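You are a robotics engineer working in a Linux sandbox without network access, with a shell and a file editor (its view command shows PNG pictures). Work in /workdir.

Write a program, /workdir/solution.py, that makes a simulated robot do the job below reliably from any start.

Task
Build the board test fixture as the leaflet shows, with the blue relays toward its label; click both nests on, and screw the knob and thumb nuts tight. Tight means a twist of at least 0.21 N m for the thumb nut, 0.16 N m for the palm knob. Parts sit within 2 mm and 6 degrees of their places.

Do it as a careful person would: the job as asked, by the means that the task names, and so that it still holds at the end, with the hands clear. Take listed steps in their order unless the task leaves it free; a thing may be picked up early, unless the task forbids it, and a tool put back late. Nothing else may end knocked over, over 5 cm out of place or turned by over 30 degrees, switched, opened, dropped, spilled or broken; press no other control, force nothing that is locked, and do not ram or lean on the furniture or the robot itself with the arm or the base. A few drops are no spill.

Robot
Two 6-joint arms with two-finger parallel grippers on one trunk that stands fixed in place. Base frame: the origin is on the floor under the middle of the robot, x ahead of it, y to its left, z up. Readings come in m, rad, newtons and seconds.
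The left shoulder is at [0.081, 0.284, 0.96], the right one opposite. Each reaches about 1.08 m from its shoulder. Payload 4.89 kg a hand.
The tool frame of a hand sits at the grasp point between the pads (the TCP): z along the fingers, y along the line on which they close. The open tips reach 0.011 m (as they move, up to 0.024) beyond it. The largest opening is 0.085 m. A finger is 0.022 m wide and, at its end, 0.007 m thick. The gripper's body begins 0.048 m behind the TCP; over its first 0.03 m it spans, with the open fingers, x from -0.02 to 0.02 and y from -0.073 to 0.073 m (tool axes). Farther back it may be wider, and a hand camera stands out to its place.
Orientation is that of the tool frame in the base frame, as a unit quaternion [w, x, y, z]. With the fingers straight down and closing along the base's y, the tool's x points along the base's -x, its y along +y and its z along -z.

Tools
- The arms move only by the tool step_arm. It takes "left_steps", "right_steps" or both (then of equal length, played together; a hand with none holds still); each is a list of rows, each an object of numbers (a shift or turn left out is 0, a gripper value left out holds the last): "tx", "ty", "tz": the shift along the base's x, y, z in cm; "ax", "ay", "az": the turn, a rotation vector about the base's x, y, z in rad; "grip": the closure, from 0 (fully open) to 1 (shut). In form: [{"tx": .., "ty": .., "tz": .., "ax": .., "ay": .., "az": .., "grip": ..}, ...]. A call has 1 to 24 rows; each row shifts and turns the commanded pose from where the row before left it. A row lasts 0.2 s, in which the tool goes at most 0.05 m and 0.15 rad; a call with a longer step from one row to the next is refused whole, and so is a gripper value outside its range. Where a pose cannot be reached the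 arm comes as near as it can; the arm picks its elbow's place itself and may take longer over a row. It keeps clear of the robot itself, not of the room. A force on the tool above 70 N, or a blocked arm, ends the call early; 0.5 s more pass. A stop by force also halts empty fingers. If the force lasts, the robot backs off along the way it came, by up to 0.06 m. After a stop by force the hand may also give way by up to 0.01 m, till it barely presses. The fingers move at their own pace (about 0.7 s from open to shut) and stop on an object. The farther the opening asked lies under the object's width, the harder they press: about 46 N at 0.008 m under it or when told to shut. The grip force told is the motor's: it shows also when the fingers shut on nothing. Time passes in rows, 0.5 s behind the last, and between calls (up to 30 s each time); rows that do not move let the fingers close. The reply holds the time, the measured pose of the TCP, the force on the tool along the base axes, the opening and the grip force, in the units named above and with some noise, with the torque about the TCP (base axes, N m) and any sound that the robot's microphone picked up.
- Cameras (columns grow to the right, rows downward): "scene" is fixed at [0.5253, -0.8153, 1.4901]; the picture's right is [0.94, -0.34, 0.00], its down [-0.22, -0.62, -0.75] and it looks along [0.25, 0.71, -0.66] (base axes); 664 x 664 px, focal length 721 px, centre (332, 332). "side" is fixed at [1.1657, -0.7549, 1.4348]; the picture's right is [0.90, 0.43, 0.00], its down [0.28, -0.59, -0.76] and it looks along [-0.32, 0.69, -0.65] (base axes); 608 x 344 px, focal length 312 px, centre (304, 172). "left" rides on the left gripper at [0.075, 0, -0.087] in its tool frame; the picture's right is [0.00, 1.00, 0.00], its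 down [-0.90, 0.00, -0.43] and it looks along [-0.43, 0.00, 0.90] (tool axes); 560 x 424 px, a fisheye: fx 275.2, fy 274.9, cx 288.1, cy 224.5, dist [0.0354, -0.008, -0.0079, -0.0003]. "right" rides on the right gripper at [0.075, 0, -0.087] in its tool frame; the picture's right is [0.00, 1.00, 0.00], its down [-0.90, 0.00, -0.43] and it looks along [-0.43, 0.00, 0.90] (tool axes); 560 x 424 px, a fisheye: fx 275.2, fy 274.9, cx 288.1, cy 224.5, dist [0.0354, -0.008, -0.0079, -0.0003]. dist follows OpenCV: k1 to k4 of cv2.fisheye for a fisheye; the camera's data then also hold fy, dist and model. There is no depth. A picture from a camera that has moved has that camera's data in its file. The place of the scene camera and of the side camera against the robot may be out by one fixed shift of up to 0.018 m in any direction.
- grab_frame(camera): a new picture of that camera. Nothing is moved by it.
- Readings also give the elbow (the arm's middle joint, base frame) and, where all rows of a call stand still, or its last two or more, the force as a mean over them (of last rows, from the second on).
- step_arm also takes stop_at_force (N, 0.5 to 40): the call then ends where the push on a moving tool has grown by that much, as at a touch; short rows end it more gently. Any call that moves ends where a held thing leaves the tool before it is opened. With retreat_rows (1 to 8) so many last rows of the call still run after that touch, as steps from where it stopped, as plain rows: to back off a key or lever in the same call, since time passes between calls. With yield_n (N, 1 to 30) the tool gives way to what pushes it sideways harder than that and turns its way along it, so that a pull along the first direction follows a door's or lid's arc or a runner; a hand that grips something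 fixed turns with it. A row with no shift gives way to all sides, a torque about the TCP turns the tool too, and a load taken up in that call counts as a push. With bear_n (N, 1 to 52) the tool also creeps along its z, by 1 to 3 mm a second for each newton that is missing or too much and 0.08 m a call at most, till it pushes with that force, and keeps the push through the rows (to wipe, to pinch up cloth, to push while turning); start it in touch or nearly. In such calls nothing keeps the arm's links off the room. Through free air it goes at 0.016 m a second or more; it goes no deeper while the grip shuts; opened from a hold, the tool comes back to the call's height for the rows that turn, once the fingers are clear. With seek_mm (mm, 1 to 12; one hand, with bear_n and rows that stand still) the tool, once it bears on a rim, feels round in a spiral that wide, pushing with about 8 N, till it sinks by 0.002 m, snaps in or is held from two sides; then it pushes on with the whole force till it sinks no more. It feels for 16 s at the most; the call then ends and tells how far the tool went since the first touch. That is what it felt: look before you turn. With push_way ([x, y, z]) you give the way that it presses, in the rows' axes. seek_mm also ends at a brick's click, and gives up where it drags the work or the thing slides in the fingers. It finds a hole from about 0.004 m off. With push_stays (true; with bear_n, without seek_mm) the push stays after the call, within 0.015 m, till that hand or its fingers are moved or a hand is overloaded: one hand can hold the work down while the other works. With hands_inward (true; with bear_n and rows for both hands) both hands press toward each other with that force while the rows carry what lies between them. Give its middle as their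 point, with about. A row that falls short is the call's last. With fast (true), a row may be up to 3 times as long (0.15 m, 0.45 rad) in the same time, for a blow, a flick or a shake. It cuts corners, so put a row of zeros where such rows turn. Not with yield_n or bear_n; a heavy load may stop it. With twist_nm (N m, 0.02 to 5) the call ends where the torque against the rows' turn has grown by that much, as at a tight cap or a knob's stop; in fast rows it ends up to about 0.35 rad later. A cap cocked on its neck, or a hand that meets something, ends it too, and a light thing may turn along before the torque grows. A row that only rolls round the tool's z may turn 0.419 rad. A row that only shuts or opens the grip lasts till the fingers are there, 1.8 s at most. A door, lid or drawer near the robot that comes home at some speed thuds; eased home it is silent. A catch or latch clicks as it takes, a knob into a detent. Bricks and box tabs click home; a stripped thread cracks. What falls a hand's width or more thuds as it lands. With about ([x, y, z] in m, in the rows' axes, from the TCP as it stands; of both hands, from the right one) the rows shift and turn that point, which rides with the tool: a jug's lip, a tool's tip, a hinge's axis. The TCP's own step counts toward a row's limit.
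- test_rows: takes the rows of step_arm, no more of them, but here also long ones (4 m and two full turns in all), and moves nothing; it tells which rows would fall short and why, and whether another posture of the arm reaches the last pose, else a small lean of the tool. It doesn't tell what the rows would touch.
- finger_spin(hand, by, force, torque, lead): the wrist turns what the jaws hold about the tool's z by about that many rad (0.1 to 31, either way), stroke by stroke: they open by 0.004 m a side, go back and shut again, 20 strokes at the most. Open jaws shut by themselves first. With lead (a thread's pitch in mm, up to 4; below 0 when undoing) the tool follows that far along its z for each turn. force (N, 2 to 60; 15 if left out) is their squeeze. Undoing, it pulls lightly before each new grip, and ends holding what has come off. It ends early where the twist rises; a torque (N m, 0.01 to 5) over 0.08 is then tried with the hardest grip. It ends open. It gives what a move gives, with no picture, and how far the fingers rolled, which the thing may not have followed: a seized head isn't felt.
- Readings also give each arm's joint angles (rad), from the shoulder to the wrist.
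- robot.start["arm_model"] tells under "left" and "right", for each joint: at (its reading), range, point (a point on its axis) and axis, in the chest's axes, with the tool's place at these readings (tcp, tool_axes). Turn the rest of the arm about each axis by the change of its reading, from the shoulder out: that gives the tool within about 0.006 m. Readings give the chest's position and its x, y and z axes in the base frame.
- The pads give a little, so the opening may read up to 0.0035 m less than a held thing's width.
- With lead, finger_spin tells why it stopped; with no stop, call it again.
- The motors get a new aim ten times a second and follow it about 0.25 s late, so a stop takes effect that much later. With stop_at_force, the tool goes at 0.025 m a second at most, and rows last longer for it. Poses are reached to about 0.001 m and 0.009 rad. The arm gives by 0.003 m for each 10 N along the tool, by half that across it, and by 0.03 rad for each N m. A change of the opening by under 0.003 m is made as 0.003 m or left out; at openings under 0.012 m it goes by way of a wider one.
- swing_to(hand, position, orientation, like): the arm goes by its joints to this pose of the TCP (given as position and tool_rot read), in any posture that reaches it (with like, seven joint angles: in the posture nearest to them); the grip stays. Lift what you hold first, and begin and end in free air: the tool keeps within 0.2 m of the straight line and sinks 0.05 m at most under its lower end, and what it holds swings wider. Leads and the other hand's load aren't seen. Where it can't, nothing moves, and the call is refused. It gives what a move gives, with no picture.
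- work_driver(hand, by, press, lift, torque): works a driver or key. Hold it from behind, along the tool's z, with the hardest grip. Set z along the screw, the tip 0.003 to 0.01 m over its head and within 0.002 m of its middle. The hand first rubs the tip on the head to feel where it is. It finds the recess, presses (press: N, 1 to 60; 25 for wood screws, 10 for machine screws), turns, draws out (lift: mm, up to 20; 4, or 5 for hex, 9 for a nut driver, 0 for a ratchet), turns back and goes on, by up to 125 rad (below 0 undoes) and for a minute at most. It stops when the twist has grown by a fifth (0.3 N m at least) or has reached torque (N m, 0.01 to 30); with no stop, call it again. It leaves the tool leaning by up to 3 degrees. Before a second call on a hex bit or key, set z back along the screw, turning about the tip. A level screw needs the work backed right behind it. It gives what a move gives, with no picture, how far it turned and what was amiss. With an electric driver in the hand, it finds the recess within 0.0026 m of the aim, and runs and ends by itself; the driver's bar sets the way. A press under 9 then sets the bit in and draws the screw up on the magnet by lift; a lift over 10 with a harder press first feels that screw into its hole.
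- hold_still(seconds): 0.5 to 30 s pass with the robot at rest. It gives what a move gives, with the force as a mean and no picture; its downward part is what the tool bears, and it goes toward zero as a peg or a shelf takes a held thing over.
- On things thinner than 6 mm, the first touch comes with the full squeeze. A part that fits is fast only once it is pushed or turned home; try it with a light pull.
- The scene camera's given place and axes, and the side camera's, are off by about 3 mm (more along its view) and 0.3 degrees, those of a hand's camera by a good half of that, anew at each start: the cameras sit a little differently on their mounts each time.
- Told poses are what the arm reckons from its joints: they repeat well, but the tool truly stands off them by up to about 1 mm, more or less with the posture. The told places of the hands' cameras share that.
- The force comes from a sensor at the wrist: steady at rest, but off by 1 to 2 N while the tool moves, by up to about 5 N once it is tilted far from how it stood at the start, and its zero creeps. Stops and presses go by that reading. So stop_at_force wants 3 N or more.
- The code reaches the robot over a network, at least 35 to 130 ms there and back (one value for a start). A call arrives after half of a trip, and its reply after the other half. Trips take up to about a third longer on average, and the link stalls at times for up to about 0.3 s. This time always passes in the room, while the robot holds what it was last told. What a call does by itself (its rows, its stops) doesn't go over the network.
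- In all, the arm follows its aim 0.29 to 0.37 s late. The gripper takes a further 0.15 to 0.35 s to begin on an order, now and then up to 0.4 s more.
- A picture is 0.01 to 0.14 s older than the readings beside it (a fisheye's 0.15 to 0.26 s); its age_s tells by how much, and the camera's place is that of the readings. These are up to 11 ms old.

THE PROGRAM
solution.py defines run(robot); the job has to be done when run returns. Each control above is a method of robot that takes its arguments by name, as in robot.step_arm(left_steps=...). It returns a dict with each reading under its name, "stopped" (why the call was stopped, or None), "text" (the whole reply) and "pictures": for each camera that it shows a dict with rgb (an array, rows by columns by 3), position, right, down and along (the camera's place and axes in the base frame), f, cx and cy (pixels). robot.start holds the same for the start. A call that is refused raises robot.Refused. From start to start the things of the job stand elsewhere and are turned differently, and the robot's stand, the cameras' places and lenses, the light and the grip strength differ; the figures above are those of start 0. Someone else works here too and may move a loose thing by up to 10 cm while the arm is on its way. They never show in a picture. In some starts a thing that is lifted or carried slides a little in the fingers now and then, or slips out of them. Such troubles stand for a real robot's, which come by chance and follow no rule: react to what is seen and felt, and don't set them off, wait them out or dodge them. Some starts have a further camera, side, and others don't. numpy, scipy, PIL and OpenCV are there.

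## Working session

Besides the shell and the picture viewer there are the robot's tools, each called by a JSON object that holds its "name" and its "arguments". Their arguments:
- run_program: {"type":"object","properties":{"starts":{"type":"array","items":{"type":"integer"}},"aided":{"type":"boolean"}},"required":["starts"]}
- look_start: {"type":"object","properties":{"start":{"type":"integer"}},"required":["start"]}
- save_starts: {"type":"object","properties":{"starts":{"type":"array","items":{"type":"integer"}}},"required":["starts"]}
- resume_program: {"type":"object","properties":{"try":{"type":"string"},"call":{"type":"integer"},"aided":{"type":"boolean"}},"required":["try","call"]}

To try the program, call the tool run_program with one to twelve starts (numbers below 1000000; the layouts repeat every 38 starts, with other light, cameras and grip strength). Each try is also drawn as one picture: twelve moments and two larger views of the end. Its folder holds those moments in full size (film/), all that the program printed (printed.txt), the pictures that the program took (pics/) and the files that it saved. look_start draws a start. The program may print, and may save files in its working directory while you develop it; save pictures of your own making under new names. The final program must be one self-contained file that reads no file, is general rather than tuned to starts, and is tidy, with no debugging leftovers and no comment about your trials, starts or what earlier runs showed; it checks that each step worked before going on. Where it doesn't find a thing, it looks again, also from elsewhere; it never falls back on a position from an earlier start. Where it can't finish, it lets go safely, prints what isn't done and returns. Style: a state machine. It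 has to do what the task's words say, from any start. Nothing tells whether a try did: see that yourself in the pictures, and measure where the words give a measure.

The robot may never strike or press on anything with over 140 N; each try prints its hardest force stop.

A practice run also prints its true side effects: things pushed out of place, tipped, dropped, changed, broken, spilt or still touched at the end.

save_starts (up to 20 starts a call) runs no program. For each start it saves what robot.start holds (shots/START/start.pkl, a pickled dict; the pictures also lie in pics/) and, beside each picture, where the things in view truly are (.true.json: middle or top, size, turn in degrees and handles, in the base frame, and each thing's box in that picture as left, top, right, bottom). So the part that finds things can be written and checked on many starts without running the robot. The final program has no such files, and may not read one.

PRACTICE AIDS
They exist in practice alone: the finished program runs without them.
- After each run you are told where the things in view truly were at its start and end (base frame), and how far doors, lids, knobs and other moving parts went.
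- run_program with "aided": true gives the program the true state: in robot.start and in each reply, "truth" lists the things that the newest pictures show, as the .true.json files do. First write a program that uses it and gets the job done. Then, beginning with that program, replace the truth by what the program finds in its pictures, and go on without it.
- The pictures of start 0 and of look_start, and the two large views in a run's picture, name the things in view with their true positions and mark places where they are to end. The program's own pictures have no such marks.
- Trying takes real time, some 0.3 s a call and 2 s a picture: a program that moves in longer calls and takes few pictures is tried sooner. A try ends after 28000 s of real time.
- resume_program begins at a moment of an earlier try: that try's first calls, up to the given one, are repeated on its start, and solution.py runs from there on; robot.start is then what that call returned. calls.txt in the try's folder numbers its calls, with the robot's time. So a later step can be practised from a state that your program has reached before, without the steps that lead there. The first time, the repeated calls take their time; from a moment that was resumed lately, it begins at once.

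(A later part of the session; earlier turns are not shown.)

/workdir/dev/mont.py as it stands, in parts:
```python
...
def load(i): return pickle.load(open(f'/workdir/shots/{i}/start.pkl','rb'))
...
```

View /workdir/v/a.png

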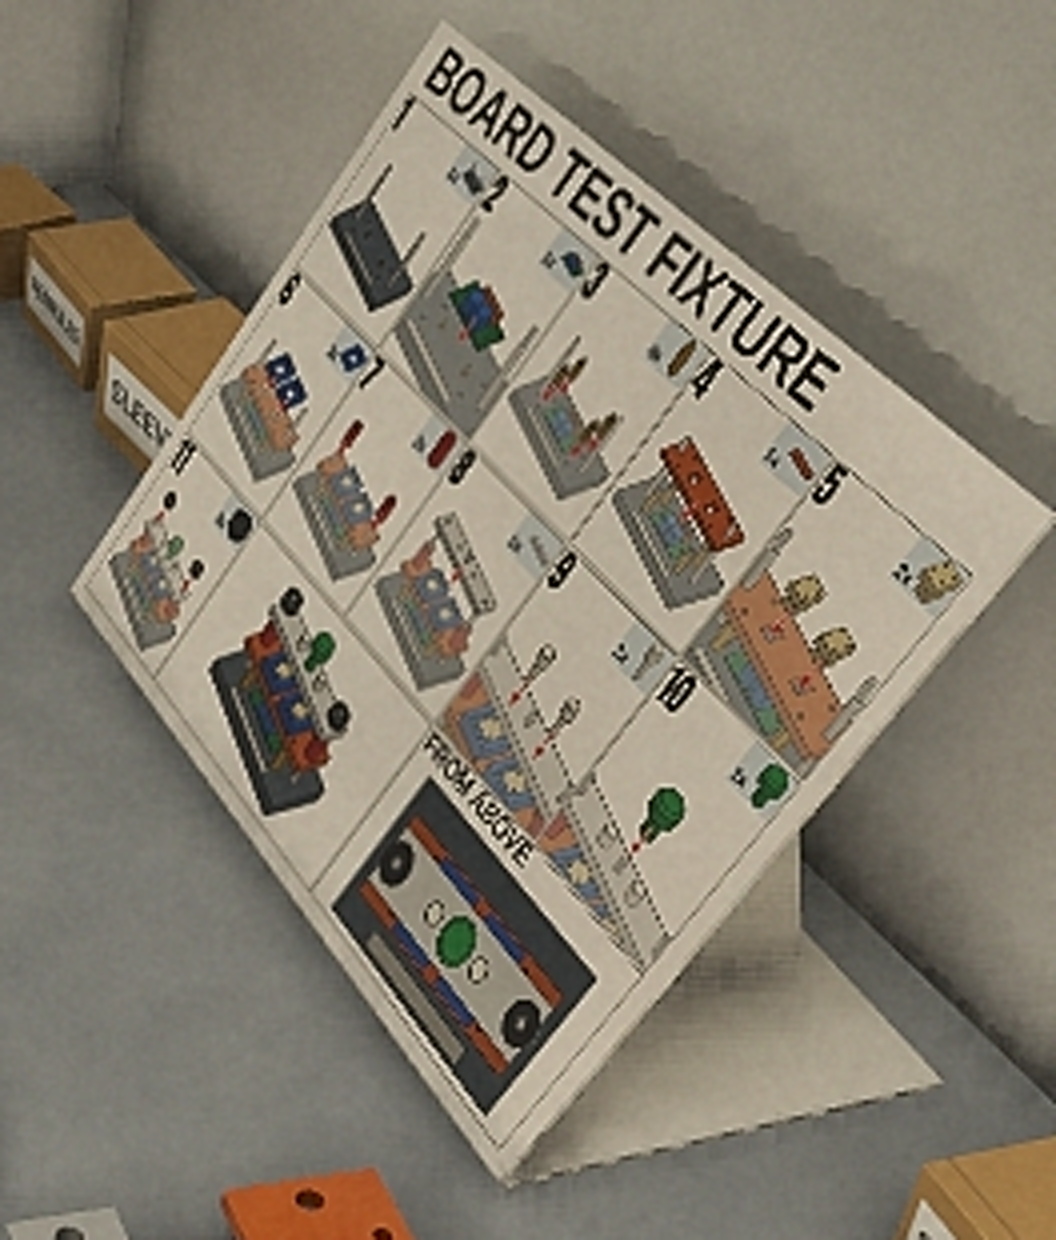

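View /workdir/v/scene0.png

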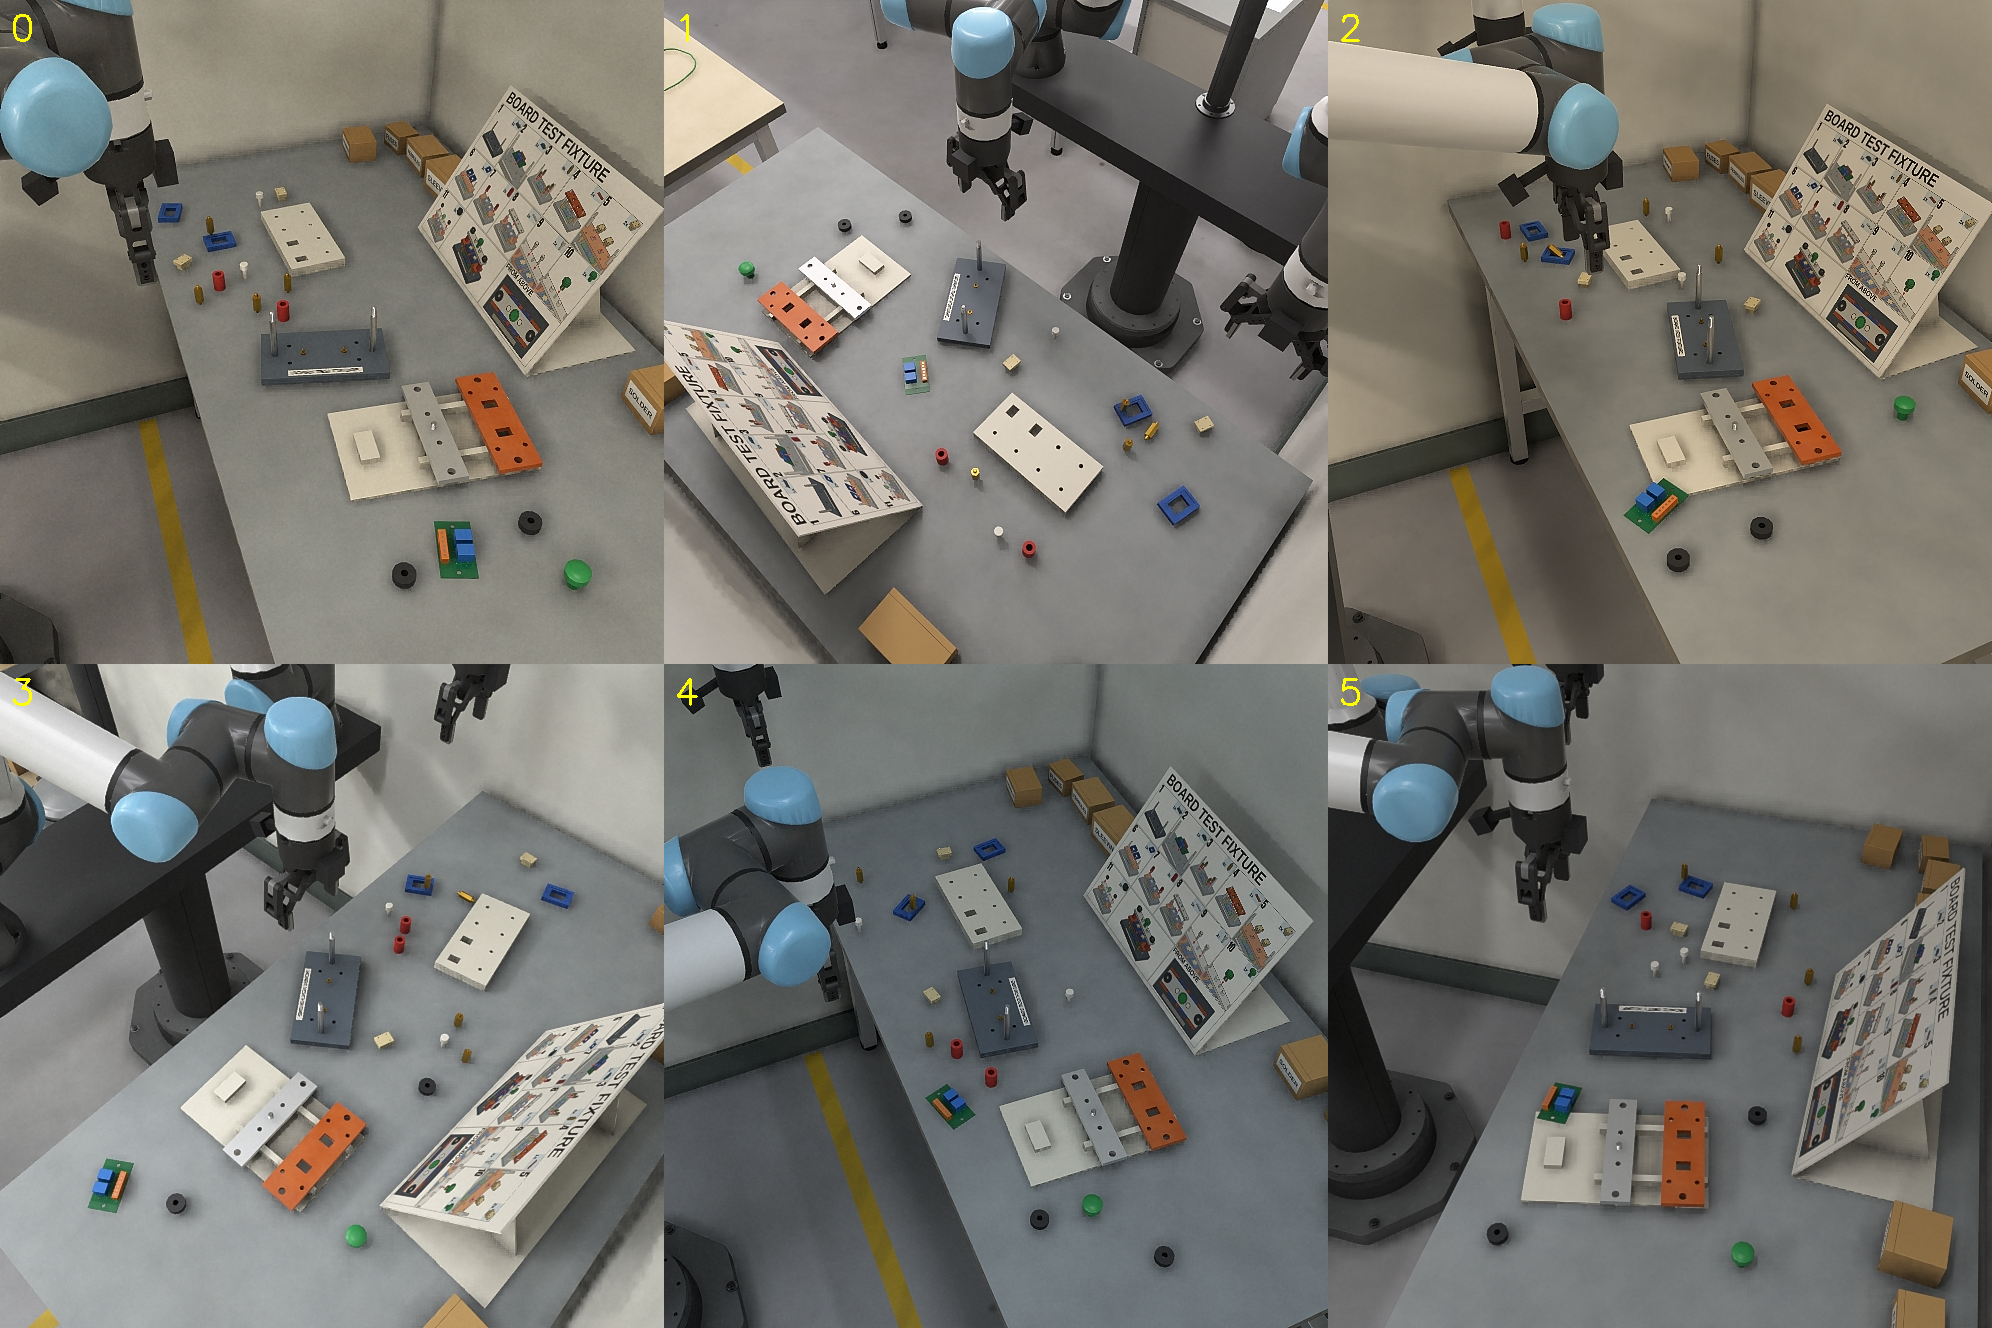

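View /workdir/v/scene6.png

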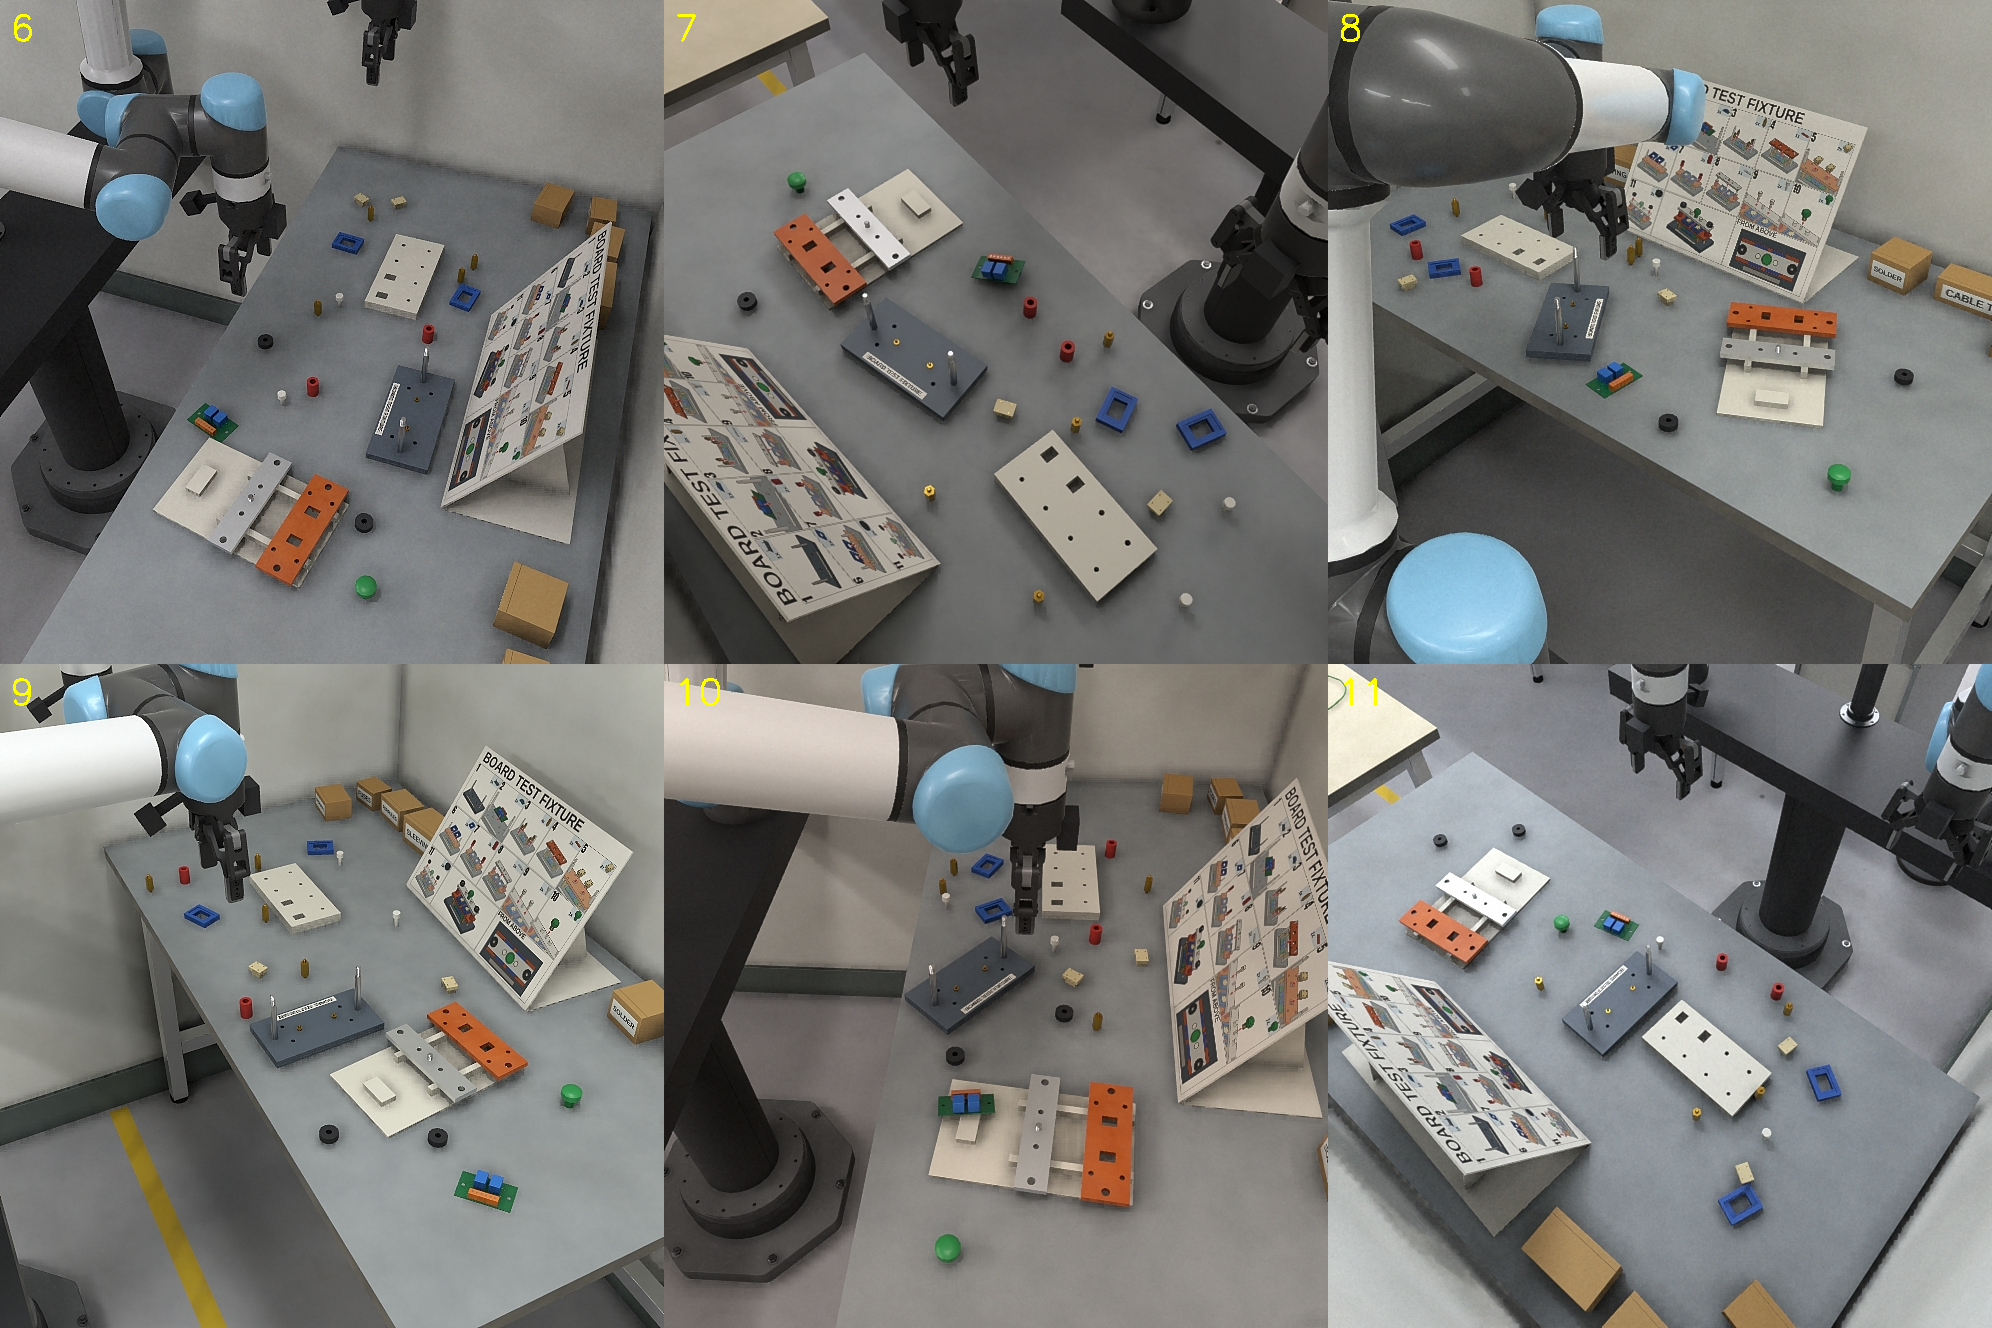

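View /workdir/v/scene18.png

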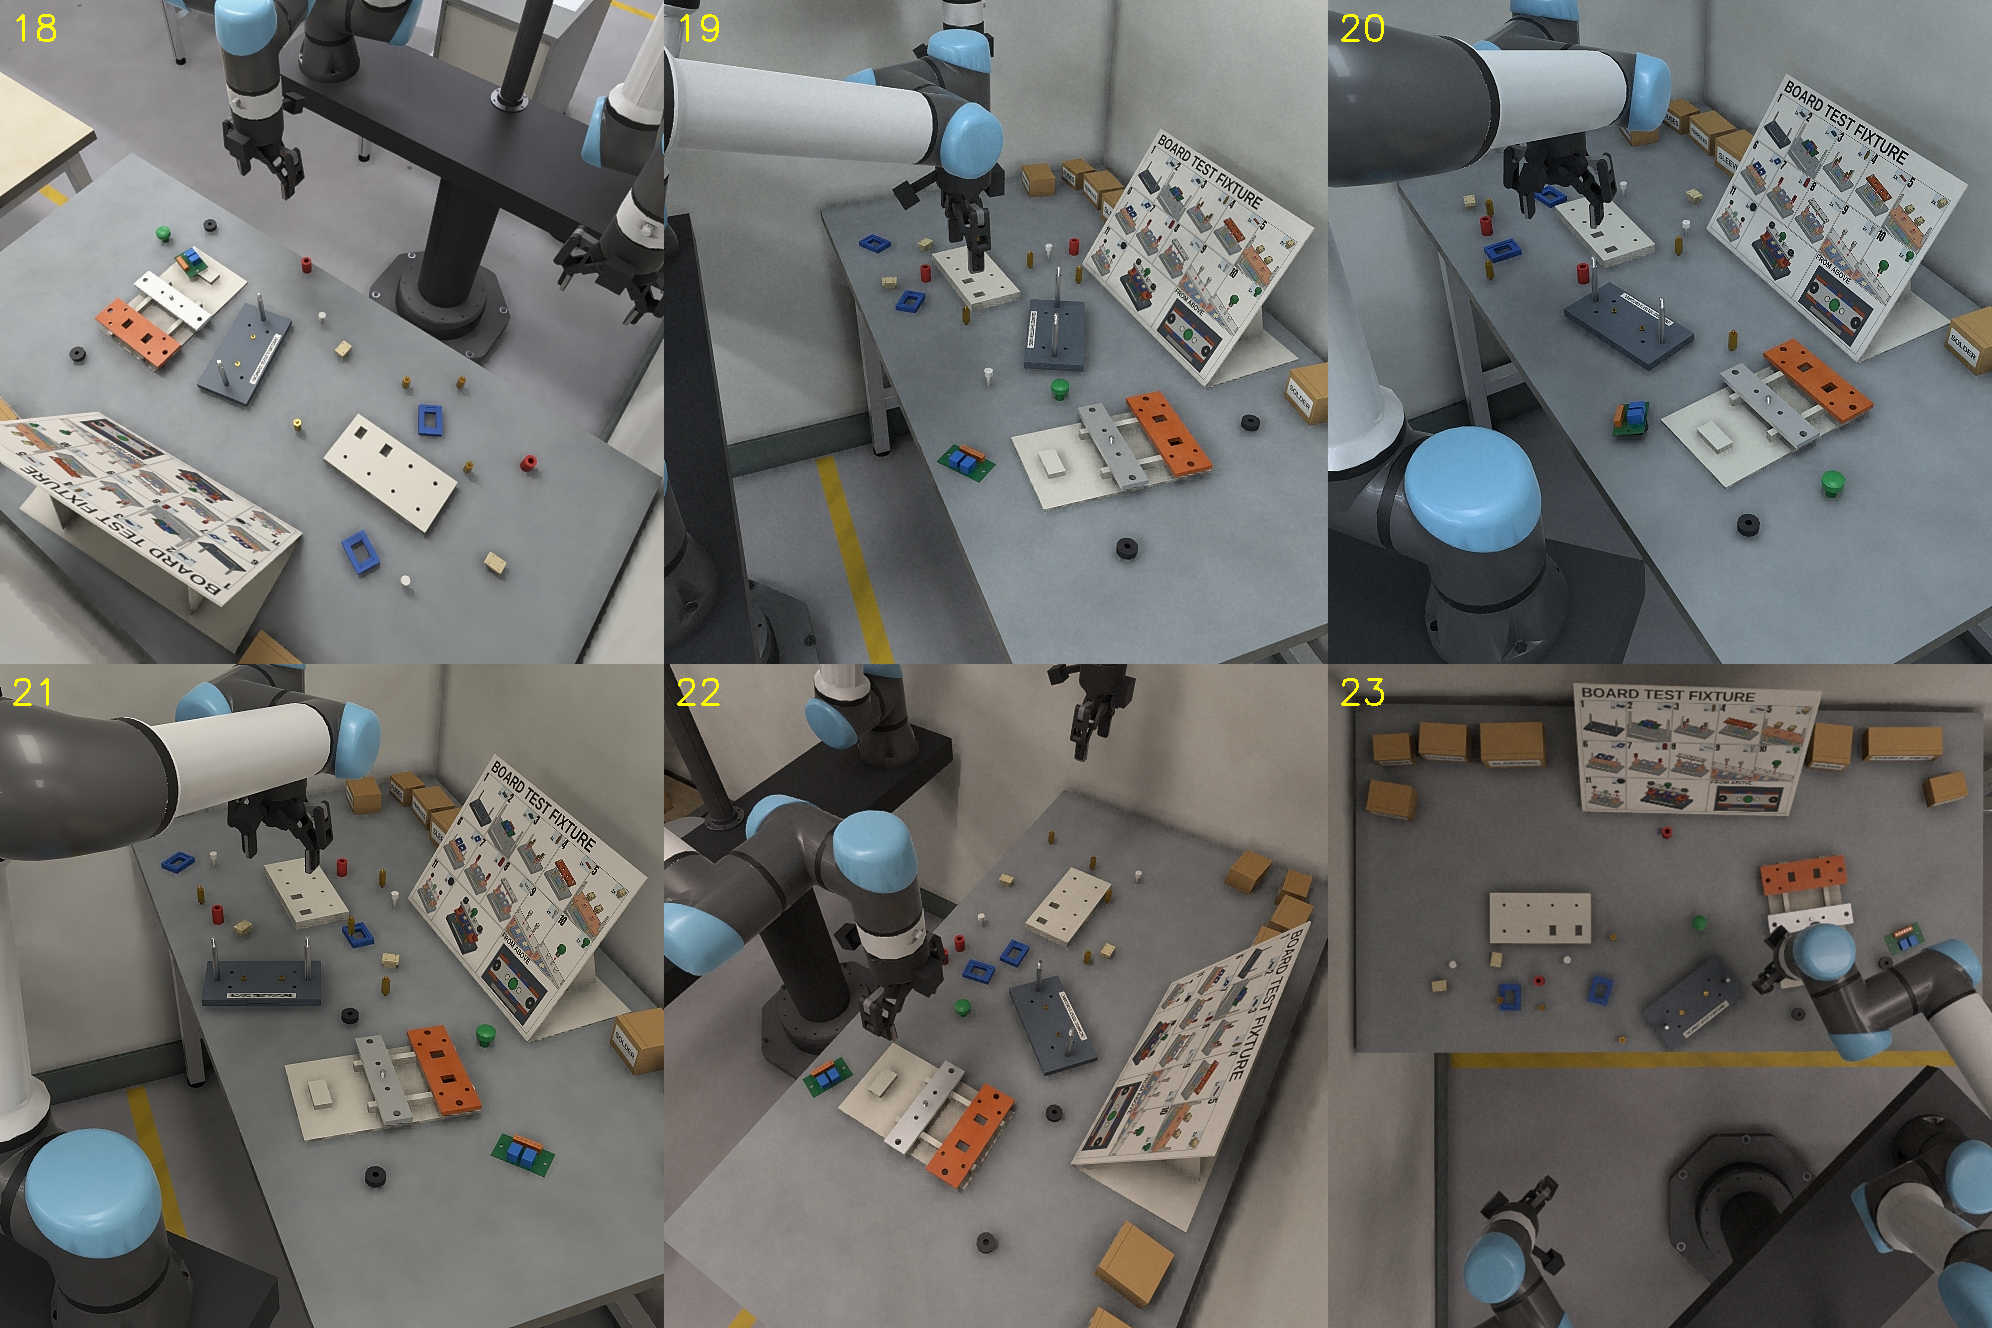

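```bash
cd /workdir; cat > dev/stats.py <<'E'
import json,collections,numpy as np
A=collections.defaultdict(list)
for i in range(40):
    T={}
    for c in ['scene','left','right','side']:
        d=json.load(open(f'shots/{i}/pics/000_{c}.true.json'))
        for k in d:
            if k not in('time_s','things'): print('extra',k)
        for t in d['things']: T[(t['name'],tuple(t['centre']))]=t
    for t in T.values(): A[t['name']].append((i,t))
    b=[t for t in T.values() if t['name']=='fixture base'][0]
    print(i,len(T),b['centre'],b['yaw'],b['foot_top_z'][0],[(t['name'][-6:],t['tilt'],round(t['foot_top_z'][0]-b['foot_top_z'][0],3)) for t in T.values() if (t['tilt'] or t['foot_top_z'][0]-b['foot_top_z'][0]>0.001) and 'plate' not in t['name']])
for n,L in A.items():
    c=np.array([t['centre'] for i,t in L]);print(n,len(L),c.min(0),c.max(0),set(tuple(t['size']) for i,t in L), set(k for i,t in L for k in t))
E
python3 dev/stats.py
```

```text
0 16 [0.787, -0.049, 0.791] -16.0 0.74 [('pillar', 0, 0.011)]
1 16 [0.657, -0.067, 0.791] 33.0 0.74 [('pillar', 0, 0.008), ('pillar', 90, 0.0)]
2 16 [0.758, -0.072, 0.791] -109.0 0.74 [(' board', 7, 0.0), ('pillar', 65, -0.003)]
3 16 [0.564, -0.071, 0.791] -55.0 0.74 [('pillar', 0, 0.008), ('pillar', 90, -0.003)]
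4 16 [0.837, -0.032, 0.791] 80.0 0.74 [('pillar', 0, 0.011)]
5 16 [0.721, -0.079, 0.791] -168.0 0.74 [(' board', 6, 0.0), ('pillar', 0, 0.011)]
6 16 [0.81, -0.101, 0.791] -89.0 0.74 []
7 16 [0.837, -0.09, 0.791] 105.0 0.74 [(' board', 17, 0.0), ('mb nut', 17, -0.003)]
8 16 [0.643, 0.039, 0.791] 33.0 0.74 []
9 16 [0.68, -0.14, 0.791] -178.0 0.74 []
10 16 [0.543, -0.002, 0.791] 48.0 0.74 [(' board', 22, 0.006)]
11 16 [0.796, 0.081, 0.791] -1.0 0.74 []
12 16 [0.729, 0.017, 0.791] 85.0 0.74 []
13 16 [0.641, -0.074, 0.791] 179.0 0.74 []
14 16 [0.634, -0.099, 0.791] -172.0 0.74 [('pillar', 75, -0.005)]
15 16 [0.737, 0.089, 0.791] -174.0 0.74 []
16 16 [0.659, -0.088, 0.791] 93.0 0.74 [('pillar', 8, 0.01)]
17 16 [0.575, -0.05, 0.791] -90.0 0.74 [('pillar', 23, 0.002)]
18 16 [0.779, -0.069, 0.791] -166.0 0.74 [(' board', 11, 0.004)]
19 16 [0.735, -0.046, 0.791] -116.0 0.74 []
20 16 [0.617, -0.394, 0.791] 61.0 0.74 [(' board', 16, 0.0), ('mb nut', 16, -0.003)]
21 16 [0.665, -0.259, 0.791] -64.0 0.74 [('pillar', 0, 0.011)]
22 16 [0.806, -0.06, 0.791] 140.0 0.74 []
23 16 [0.599, -0.299, 0.791] -97.0 0.74 [('pillar', 0, 0.011)]
24 16 [0.69, 0.081, 0.791] 9.0 0.74 [('pillar', 90, 0.0)]
25 16 [0.875, -0.05, 0.791] -90.0 0.74 []
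26 16 [0.713, -0.096, 0.791] 147.0 0.74 []
27 16 [0.624, -0.06, 0.791] -175.0 0.74 []
28 16 [0.777, -0.044, 0.791] 3.0 0.74 [(' board', 14, 0.0)]
29 16 [0.74, -0.033, 0.791] -154.0 0.74 []
30 16 [0.605, -0.032, 0.791] 178.0 0.74 []
31 16 [0.851, -0.099, 0.791] 103.0 0.74 []
32 16 [0.725, 0.05, 0.791] -90.0 0.74 [(' board', 6, 0.0)]
33 16 [0.62, -0.052, 0.791] -108.0 0.74 []
34 16 [0.79, -0.017, 0.791] -57.0 0.74 [('pillar', 0, 0.011)]
35 16 [0.857, 0.039, 0.791] 28.0 0.74 [(' board', 6, 0.0), ('pillar', 90, 0.0)]
36 16 [0.783, -0.037, 0.791] 103.0 0.74 [('pillar', 0, 0.011)]
37 16 [0.451, -0.007, 0.791] -171.0 0.74 []
38 16 [0.787, -0.049, 0.791] -16.0 0.74 [('pillar', 0, 0.011)]
39 16 [0.657, -0.067, 0.791] 33.0 0.74 [('pillar', 0, 0.008), ('pillar', 90, 0.0)]
fixture base 40 [ 0.451 -0.394  0.791] [0.875 0.089 0.791] {(0.19, 0.1, 0.103)} {'centre', 'name', 'yaw', 'box', 'size', 'tilt', 'foot_top_z'}
relay board 40 [ 0.383 -0.745  0.748] [0.943 0.009 0.762] {(0.076, 0.044, 0.017)} {'centre', 'name', 'yaw', 'box', 'size', 'tilt', 'foot_top_z'}
brass pillar 160 [ 0.361 -0.562  0.746] [1.024 0.486 0.771] {(0.014, 0.012, 0.04)} {'centre', 'name', 'yaw', 'box', 'size', 'tilt', 'foot_top_z'}
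probe plate 40 [ 0.553 -0.696  0.764] [ 0.982 -0.165  0.764] {(0.17, 0.058, 0.008)} {'centre', 'name', 'yaw', 'box', 'size', 'tilt', 'foot_top_z'}
press plate 40 [ 0.485 -0.638  0.769] [ 0.892 -0.195  0.769] {(0.17, 0.04, 0.019)} {'centre', 'name', 'yaw', 'box', 'size', 'tilt', 'foot_top_z'}
probe block 80 [ 0.39  -0.426  0.749] [1.027 0.483 0.749] {(0.02, 0.028, 0.018)} {'centre', 'name', 'yaw', 'box', 'size', 'tilt', 'foot_top_z'}
spring sleeve 80 [ 0.447 -0.503  0.755] [1.033 0.492 0.755] {(0.02, 0.02, 0.03)} {'centre', 'name', 'yaw', 'box', 'size', 'tilt', 'foot_top_z'}
presser pin 80 [ 0.42  -0.418  0.756] [1.025 0.467 0.756] {(0.014, 0.014, 0.032)} {'centre', 'name', 'yaw', 'box', 'size', 'tilt', 'foot_top_z'}
board nest 40 [ 0.38  -0.344  0.745] [1.031 0.495 0.745] {(0.04, 0.054, 0.011)} {'centre', 'name', 'yaw', 'box', 'size', 'tilt', 'foot_top_z'}
thumb nut 40 [ 0.376 -0.583  0.747] [ 0.969 -0.03   0.749] {(0.028, 0.028, 0.015)} {'centre', 'name', 'yaw', 'box', 'size', 'tilt', 'foot_top_z'}
```

```bash
cd /workdir; python3 -c "import torch" ; python3 -c "import sklearn"; python3 -c "import numba"; python3 -c "import mujoco"; python3 -c "import matplotlib"; which gcc g++ cc; python3 -V; pip list 2>/dev/null | head -30
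cat > solution.py <<'E'
import numpy as np, time, os, pickle
from scipy.spatial.transform import Rotation as Rot
def R_of(q): return Rot.from_quat([q[1],q[2],q[3],q[0]]).as_matrix()
DOWN=np.diag([-1.,1,-1])
def rz(a): return Rot.from_rotvec([0,0,np.radians(a)]).as_matrix()
def ry(a): return Rot.from_rotvec([0,np.radians(a),0]).as_matrix()
def run(robot):
    print(os.getcwd(), os.path.exists('/workdir/dev'))
    st={'r':robot.start}
    pics=[]
    def go(h,p,R,grip=None):
        r=st['r'];p0=np.array(r[h+'_position']);R0=R_of(r[h+'_tool_rot'])
        d=np.array(p)-p0;w=Rot.from_matrix(R@R0.T).as_rotvec()
        n=int(max(np.linalg.norm(d)/0.045,np.linalg.norm(w)/0.14))+1
        row=dict(tx=d[0]*100/n,ty=d[1]*100/n,tz=d[2]*100/n,ax=w[0]/n,ay=w[1]/n,az=w[2]/n)
        if grip is not None: row['grip']=grip
        t=time.time()
        r=robot.step_arm(**{h+'_steps':[row]*n+[{}]});st['r']=r
        print('go',n,round(time.time()-t,2),r['time'],r['stopped'],list(r['pictures']),np.round((np.array(r[h+'_position'])-p)*1000,1))
    def pic(h):
        t=time.time();r=robot.grab_frame(camera=h);print('pic',len(pics),round(time.time()-t,2),r.get('time'),list(r))
        pics.append((h,r))
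    go('left',[0.80,0.15,1.05],DOWN)
    print(st['r']['text']); print({k:v for k,v in st['r'].items() if k not in('text','pictures','truth')})
    for y in (0.12,0.0,-0.1):
        for x,z in ((1.13,0.99),(1.06,0.90)):
            go('left',[x-0.03,y,z+0.02],ry(-25)@DOWN);pic('left')
    go('left',[0.80,0.0,1.0],DOWN)
    for a in (0,-60,60):
        go('left',[0.787,-0.049,0.88],rz(a)@DOWN);pic('left')
    go('left',[0.72,0.15,0.88],DOWN);pic('left')
    go('left',[0.74,0.13,0.82],DOWN);pic('left')
    go('left',[0.70,0.30,0.83],DOWN);pic('left')
    go('left',[0.70,0.30,0.90],DOWN,1);pic('left')
    go('right',[0.90,-0.25,0.95],DOWN);pic('right')
    go('right',[0.93,-0.25,0.84],DOWN);pic('right')
    go('right',[0.86,-0.42,0.82],DOWN);pic('right')
    print(robot.test_rows(right_steps=[dict(tx=30)]))
    pickle.dump(pics,open('pics.pkl','wb'))
E
```

```text
Python 3.13.15Traceback (most recent call last):
  File "<string>", line 1, in <module>
    import torch
ModuleNotFoundError: No module named 'torch'
Traceback (most recent call last):
  File "<string>", line 1, in <module>
    import sklearn
ModuleNotFoundError: No module named 'sklearn'
Traceback (most recent call last):
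  File "<string>", line 1, in <module>
    import numba
ModuleNotFoundError: No module named 'numba'
Traceback (most recent call last):
  File "<string>", line 1, in <module>
    import matplotlib
ModuleNotFoundError: No module named 'matplotlib'
which: no gcc in (/usr/local/sbin:/usr/local/bin:/usr/sbin:/usr/bin:/sbin:/bin)
which: no g++ in (/usr/local/sbin:/usr/local/bin:/usr/sbin:/usr/bin:/sbin:/bin)
which: no cc in (/usr/local/sbin:/usr/local/bin:/usr/sbin:/usr/bin:/sbin:/bin)
```

{"name": "run_program", "arguments": {"starts": [0], "aided": true}}

```text
start 0: the program ran to its end; ended at 34 s after 35 calls; force stops 0; side effects: none; picture: runs/003_start0/film.png
truly, at the start (base frame, m): fixture base middle [0.787, -0.049, 0.791], turned -16.0 degrees; relay board middle [0.826, -0.411, 0.748], turned 70.0 degrees; brass pillar middle [0.699, 0.334, 0.771], turned -49.0 degrees; brass pillar middle [0.786, 0.132, 0.76], turned -132.0 degrees; brass pillar middle [0.723, 0.098, 0.76], turned 93.0 degrees; brass pillar middle [0.638, 0.151, 0.76], turned 19.0 degrees; probe plate middle [0.961, -0.264, 0.764], turned -98.0 degrees; press plate middle [0.872, -0.251, 0.769], turned -98.0 degrees; probe block middle [0.633, 0.265, 0.749], turned 123.0 degrees; spring sleeve middle [0.759, 0.069, 0.755], turned -101.0 degrees; presser pin middle [0.816, 0.416, 0.756], turned -131.0 degrees; probe block middle [0.865, 0.432, 0.749], turned -3.0 degrees; spring sleeve middle [0.679, 0.184, 0.755], turned 175.0 degrees; presser pin middle [0.727, 0.194, 0.756], turned 142.0 degrees; board nest middle [0.71, 0.315, 0.745], turned -90.0 degrees; thumb nut middle [0.924, -0.415, 0.747], turned 111.0 degrees
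truly, at the end (base frame, m): fixture base middle [0.787, -0.049, 0.791], turned -16.0 degrees; relay board middle [0.826, -0.411, 0.748], turned 70.0 degrees; brass pillar middle [0.699, 0.334, 0.771], turned -49.0 degrees; brass pillar middle [0.786, 0.132, 0.76], turned -132.0 degrees; brass pillar middle [0.723, 0.098, 0.76], turned 93.0 degrees; brass pillar middle [0.638, 0.151, 0.76], turned 19.0 degrees; probe plate middle [0.961, -0.264, 0.764], turned -98.0 degrees; press plate middle [0.872, -0.251, 0.769], turned -98.0 degrees; probe block middle [0.633, 0.265, 0.749], turned 123.0 degrees; spring sleeve middle [0.759, 0.069, 0.755], turned -101.0 degrees; presser pin middle [0.816, 0.416, 0.756], turned -131.0 degrees; probe block middle [0.865, 0.432, 0.749], turned -3.0 degrees; spring sleeve middle [0.679, 0.184, 0.755], turned 175.0 degrees; presser pin middle [0.727, 0.194, 0.756], turned 142.0 degrees; board nest middle [0.71, 0.315, 0.745], turned -90.0 degrees; thumb nut middle [0.924, -0.415, 0.747], turned 111.0 degrees
hes the last pose from here)', 'right hand would fall short': 'row 1 (row 1: joint 3 at its end (1 is at the shoulder); short by 0.179 m and 0.0 rad; no clear posture reaches the last pose from here)', 'truth': [{'name': 'fixture base', 'centre': [0.787, -0.049, 0.791], 'size': [0.19, 0.1, 0.103], 'yaw': -16.0, 'tilt': 0, 'foot_top_z': [0.74, 0.843]}, {'name': 'relay board', 'centre': [0.826, -0.411, 0.748], 'size': [0.076, 0.044, 0.017], 'yaw': 70.0, 'tilt': 0, 'foot_top_z': [0.74, 0.757]}, {'name': 'brass pillar', 'centre': [0.699, 0.334, 0.771], 'size': [0.014, 0.012, 0.04], 'yaw': -49.0, 'tilt': 0, 'foot_top_z': [0.751, 0.791]}, {'name': 'brass pillar', 'centre': [0.786, 0.132, 0.76], 'size': [0.014, 0.012, 0.04], 'yaw': -132.0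, 'tilt': 0, 'foot_top_z': [0.74, 0.78]}, {'name': 'brass pillar', 'centre': [0.723, 0.098, 0.76], 'size': [0.014, 0.012, 0.04], 'yaw': 93.0, 'tilt': 0, 'foot_top_z': [0.74, 0.78]}, {'name': 'brass pillar', 'centre': [0.638, 0.151, 0.76], 'size': [0.014, 0.012, 0.04], 'yaw': 19.0, 'tilt': 0, 'foot_top_z': [0.74, 0.78]}, {'name': 'probe plate', 'centre': [0.961, -0.264, 0.764], 'size': [0.17, 0.058, 0.008], 'yaw': -98.0, 'tilt': 0, 'foot_top_z': [0.76, 0.768]}, {'name': 'press plate', 'centre': [0.872, -0.251, 0.769], 'size': [0.17, 0.04, 0.019], 'yaw': -98.0, 'tilt': 0, 'foot_top_z': [0.76, 0.779]}, {'name': 'probe block', 'centre': [0.633, 0.265, 0.749], 'size': [0.02, 0.028, 0.018], 'yaw': 123.0, 'tilt': 0, 'foot_top_z': [0.74, 0.757]}, {'name': 'spring sleeve', 'centre': [0.759, 0.069, 0.755], 'size': [0.02, 0.02, 0.03], 'yaw': -101.0, 'tilt': 0, 'foot_top_z': [0.74, 0.77]}, {'name': 'presser pin', 'centre': [0.816, 0.416, 0.756], 'size': [0.014, 0.014, 0.032], 'yaw': -131.0, 'tilt': 0, 'foot_top_z': [0.74, 0.772]}, {'name': 'probe block', 'centre': [0.865, 0.432, 0.749], 'size': [0.02, 0.028, 0.018], 'yaw': -3.0, 'tilt': 0, 'foot_top_z': [0.74, 0.757]}, {'name': 'spring sleeve', 'centre': [0.679, 0.184, 0.755], 'size': [0.02, 0.02, 0.03], 'yaw': 175.0, 'tilt': 0, 'foot_top_z': [0.74, 0.77]}, {'name': 'presser pin', 'centre': [0.727, 0.194, 0.756], 'size': [0.014, 0.014, 0.032], 'yaw': 142.0, 'tilt': 0, 'foot_top_z': [0.74, 0.772]}, {'name': 'board nest', 'centre': [0.71, 0.315, 0.745], 'size': [0.04, 0.054, 0.011], 'yaw': -90.0, 'tilt': 0, 'foot_top_z': [0.74, 0.751]}, {'name': 'thumb nut', 'centre': [0.924, -0.415, 0.747], 'size': [0.028, 0.028, 0.015], 'yaw': 111.0, 'tilt': 0, 'foot_top_z': [0.74, 0.755]}], 'pictures': {}}
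```

```bash
cd /workdir; ls runs/003_start0 runs/003_start0/pics; cut -c1-900 runs/003_start0/printed.txt; head -5 runs/003_start0/calls.txt | cut -c1-300
```

```text
runs/003_start0:
calls.txt
film
film.png
pics
pics.pkl
printed.txt
solution.py

runs/003_start0/pics:
000_left.json
000_left.png
000_right.json
000_right.png
000_scene.json
000_scene.png
000_side.json
000_side.png
003_left.json
003_left.png
006_left.json
006_left.png
008_left.json
008_left.png
010_left.json
010_left.png
012_left.json
012_left.png
014_left.json
014_left.png
018_left.json
018_left.png
020_left.json
020_left.png
023_left.json
023_left.png
025_left.json
025_left.png
027_left.json
027_left.png
030_left.json
030_left.png
032_left.json
032_left.png
034_right.json
034_right.png
037_right.json
037_right.png
039_right.json
039_right.png
/workdir/runs/003_start0 True
go 8 1.07 2.6 None [] [-0.5 -0.5  0.2]
time: 2.6
left_position: [0.7995, 0.1495, 1.0502]
left_tool_rot: [0.0, 0.0, 1.0, 0.0]
left_wrist_force: [0.1, 0.4, -0.1]
left_wrist_torque: [-0.05, 0.03, -0.02]
left_gripper_width: 0.0851
left_grasp_force: 0.1
left_joint angles: [0.18, 0.733, 0.0, 0.794, 1.527, 1.571, 0.18]
left_elbow: [0.3391, 0.362, 1.276]
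right_position: [0.5491, -0.1123, 1.04]
right_tool_rot: [0.0, 0.0, 1.0, 0.0]
right_wrist_force: [-0.2, 0.8, 0.7]
right_wrist_torque: [-0.11, -0.02, -0.01]
right_gripper_width: 0.0851
right_grasp_force: 0.0
right_joint angles: [0.328, 0.194, 0.0, 1.623, 1.817, 1.571, 0.328]
right_elbow: [0.1349, -0.387, 1.3771]
left joints allow a turn about the tool's z of: [3.142, -2.793]
chest position: [-0.0, 0.0002, 0.9601]
chest axes: [[1.0, -0.0001, 0.0], [0.0001, 1.0, 0.0], [0.0, 0.0, 1.0]]
{'stopped': None, 'time': 2.6, 'left_position': [0.7995, 0.1495, 1.0502], 'left_tool_rot': [0.0, 0.0, 1.0, 0.0], 'left_wrist_force': [0.1, 0.4, -0.1], 'left_wrist_torque': [-0.05, 0.03, -0.02], 'left_gripper_width': 0.0851, 'left_grasp_force': 0.1, 'left_joint angles': [0.18, 0.733, 0.0, 0.794, 1.527, 1.571, 0.18], 'left_elbow': [0.3391, 0.362, 1.276], 'right_position': [0.5491, -0.1123, 1.04], 'right_tool_rot': [0.0, 0.0, 1.0, 0.0], 'right_wrist_force': [-0.2, 0.8, 0.7], 'right_wrist_torque': [-0.11, -0.02, -0.01], 'right_gripper_width': 0.0851, 'right_grasp_force': 0.0, 'right_joint angles': [0.328, 0.194, 0.0, 1.623, 1.817, 1.571, 0.328], 'right_elbow': [0.1349, -0.387, 1.3771], "left joints allow a turn about the tool's z of": [3.142, -2.793], 'chest position': [-0.0, 0.0002, 0.9601], 'chest axes': [[1.0, -0.0001, 0.0], [0.0001, 1.0, 0.0], [0.0, 0.0, 1.0]]}
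go 7 0.67 4.2 None [] [-167.7   18.    22.3]
pic 0 0.69 None ['stopped', 'text', 'taken', 'truth', 'pictures']
go 4 0.6 5.6 None [] [-35.    6.4  36.6]
pic 1 0.66 None ['stopped', 'text', 'taken', 'truth', 'pictures']
go 4 0.43 6.6 None [] [-103.8  124.7  -52.9]
pic 2 0.56 None ['stopped', 'text', 'taken', 'truth', 'pictures']
go 3 0.41 7.6 None [] [-33.7 119.6  35.2]
pic 3 0.55 None ['stopped', 'text', 'taken', 'truth', 'pictures']
go 6 0.44 8.6 None [] [-104.   217.6  -54.7]
pic 4 0.55 None ['stopped', 'text', 'taken', 'truth', 'pictures']
go 5 0.45 9.6 None [] [-34.4 212.7  34.2]
pic 5 0.56 None ['stopped', 'text', 'taken', 'truth', 'pictures']
go 6 0.88 11.8 None [] [-0.2 -0.5 -0.4]
go 3 0.85 13.4 None [] [0.  0.3 0.8]
pic 6 0.62 None ['stopped', 'text', 'taken', 'truth', 'pictures']
go 8 1.15 16.0 None [] [ 0.1  0.4 -0.8]
pic 7 0.71 None ['stopped', 'text', 'taken', 'truth', 'pictures']
go 15 1.7 20.0 None [] [0.  0.5 1. ]
pic 8 0.71 None ['stopped', 'text', 'taken', 'truth', 'pictures']
go 8 1.14 22.6 None [] [0.3 0.1 0.4]
pic 9 0.62 None ['stopped', 'text', 'taken', 'truth', 'pictures']
go 2 0.57 24.0 None [] [-0.4 -0.2 -0.6]
pic 10 0.59 None ['stopped', 'text', 'taken', 'truth', 'pictures']
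go 4 0.73 25.9 None [] [ 0.  -0.6  0.2]
pic 11 0.71 None ['stopped', 'text', 'taken', 'truth', 'pictures']
go 2 0.6 27.3 None [] [0.1 0.2 0.3]
pic 12 0.57 None ['stopped', 'text', 'taken', 'truth', 'pictures']
go 9 1.32 30.1 None [] [-0.7  0.3 -0.5]
pic 13 0.63 None ['stopped', 'text', 'taken', 'truth', 'pictures']
go 3 0.76 31.7 None [] [0.5 0.1 0.5]
pic 14 0.69 None ['stopped', 'text', 'taken', 'truth', 'pictures']
go 5 0.95 33.7 None [] [-0.4 -0.3  0.5]
pic 15 0.59 None ['stopped', 'text', 'taken', 'truth', 'pictures']
{'stopped': None, 'text': 'right hand would fall short: row 1 (row 1: joint 3 at its end (1 is at the shoulder); short by 0.179 m and 0.0 rad; no clear posture reaches the last pose from here)', 'right hand would fall short': 'row 1 (row 1: joint 3 at its end (1 is at the shoulder); short by 0.179 m and 0.0 rad; no clear posture reaches the last pose from here)', 'truth': [{'name': 'fixture base', 'centre': [0.787, -0.049, 0.791], 'size': [0.19, 0.1, 0.103], 'yaw': -16.0, 'tilt': 0, 'foot_top_z': [0.74, 0.843]}, {'name': 'relay board', 'centre': [0.826, -0.411, 0.748], 'size': [0.076, 0.044, 0.017], 'yaw': 70.0, 'tilt': 0, 'foot_top_z': [0.74, 0.757]}, {'name': 'brass pillar', 'centre': [0.699, 0.334, 0.771], 'size': [0.014, 0.012, 0.04], 'yaw': -49.0, 'tilt': 0, 'foot_top_z': [0.751, 0.791]}, {'name': 'brass pillar', 'centre': [0.786, 0.132, 0.76], 'size': [0.014, 0.012, 0.04], 'yaw': -
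1 2.6 s step_arm
2 4.2 s step_arm
3 4.2 s grab_frame
4 5.6 s step_arm
5 5.6 s grab_frame
```

```bash
cd /workdir; cat > dev/m.py <<'E'
import sys,cv2,numpy as np
# usage: m.py out scale cols [crop x0,y0,x1,y1 or -] files...
out,sc,cols,crop=sys.argv[1],float(sys.argv[2]),int(sys.argv[3]),sys.argv[4]
ims=[]
for f in sys.argv[5:]:
    im=cv2.imread(f)
    if crop!='-':
        x0,y0,x1,y1=map(int,crop.split(','));im=im[y0:y1,x0:x1]
    im=cv2.resize(im,None,fx=sc,fy=sc,interpolation=cv2.INTER_CUBIC if sc>=1 else cv2.INTER_AREA)
    if ims: im=cv2.resize(im,ims[0].shape[1::-1])
    cv2.putText(im,f.split('/')[-1][:-4],(5,15),0,0.5,(0,255,255),1);ims.append(im)
while len(ims)%cols: ims.append(ims[0]*0)
cv2.imwrite(out,np.vstack([np.hstack(ims[i:i+cols]) for i in range(0,len(ims),cols)]))
E
P=runs/003_start0/pics; python3 dev/m.py v/a.png 2.5 1 - $P/006_left.png; python3 dev/m.py v/b.png 1.6 2 - $P/018_left.png $P/023_left.png $P/027_left.png $P/030_left.png $P/037_right.png $P/039_right.png
```

```text
(no output)
```

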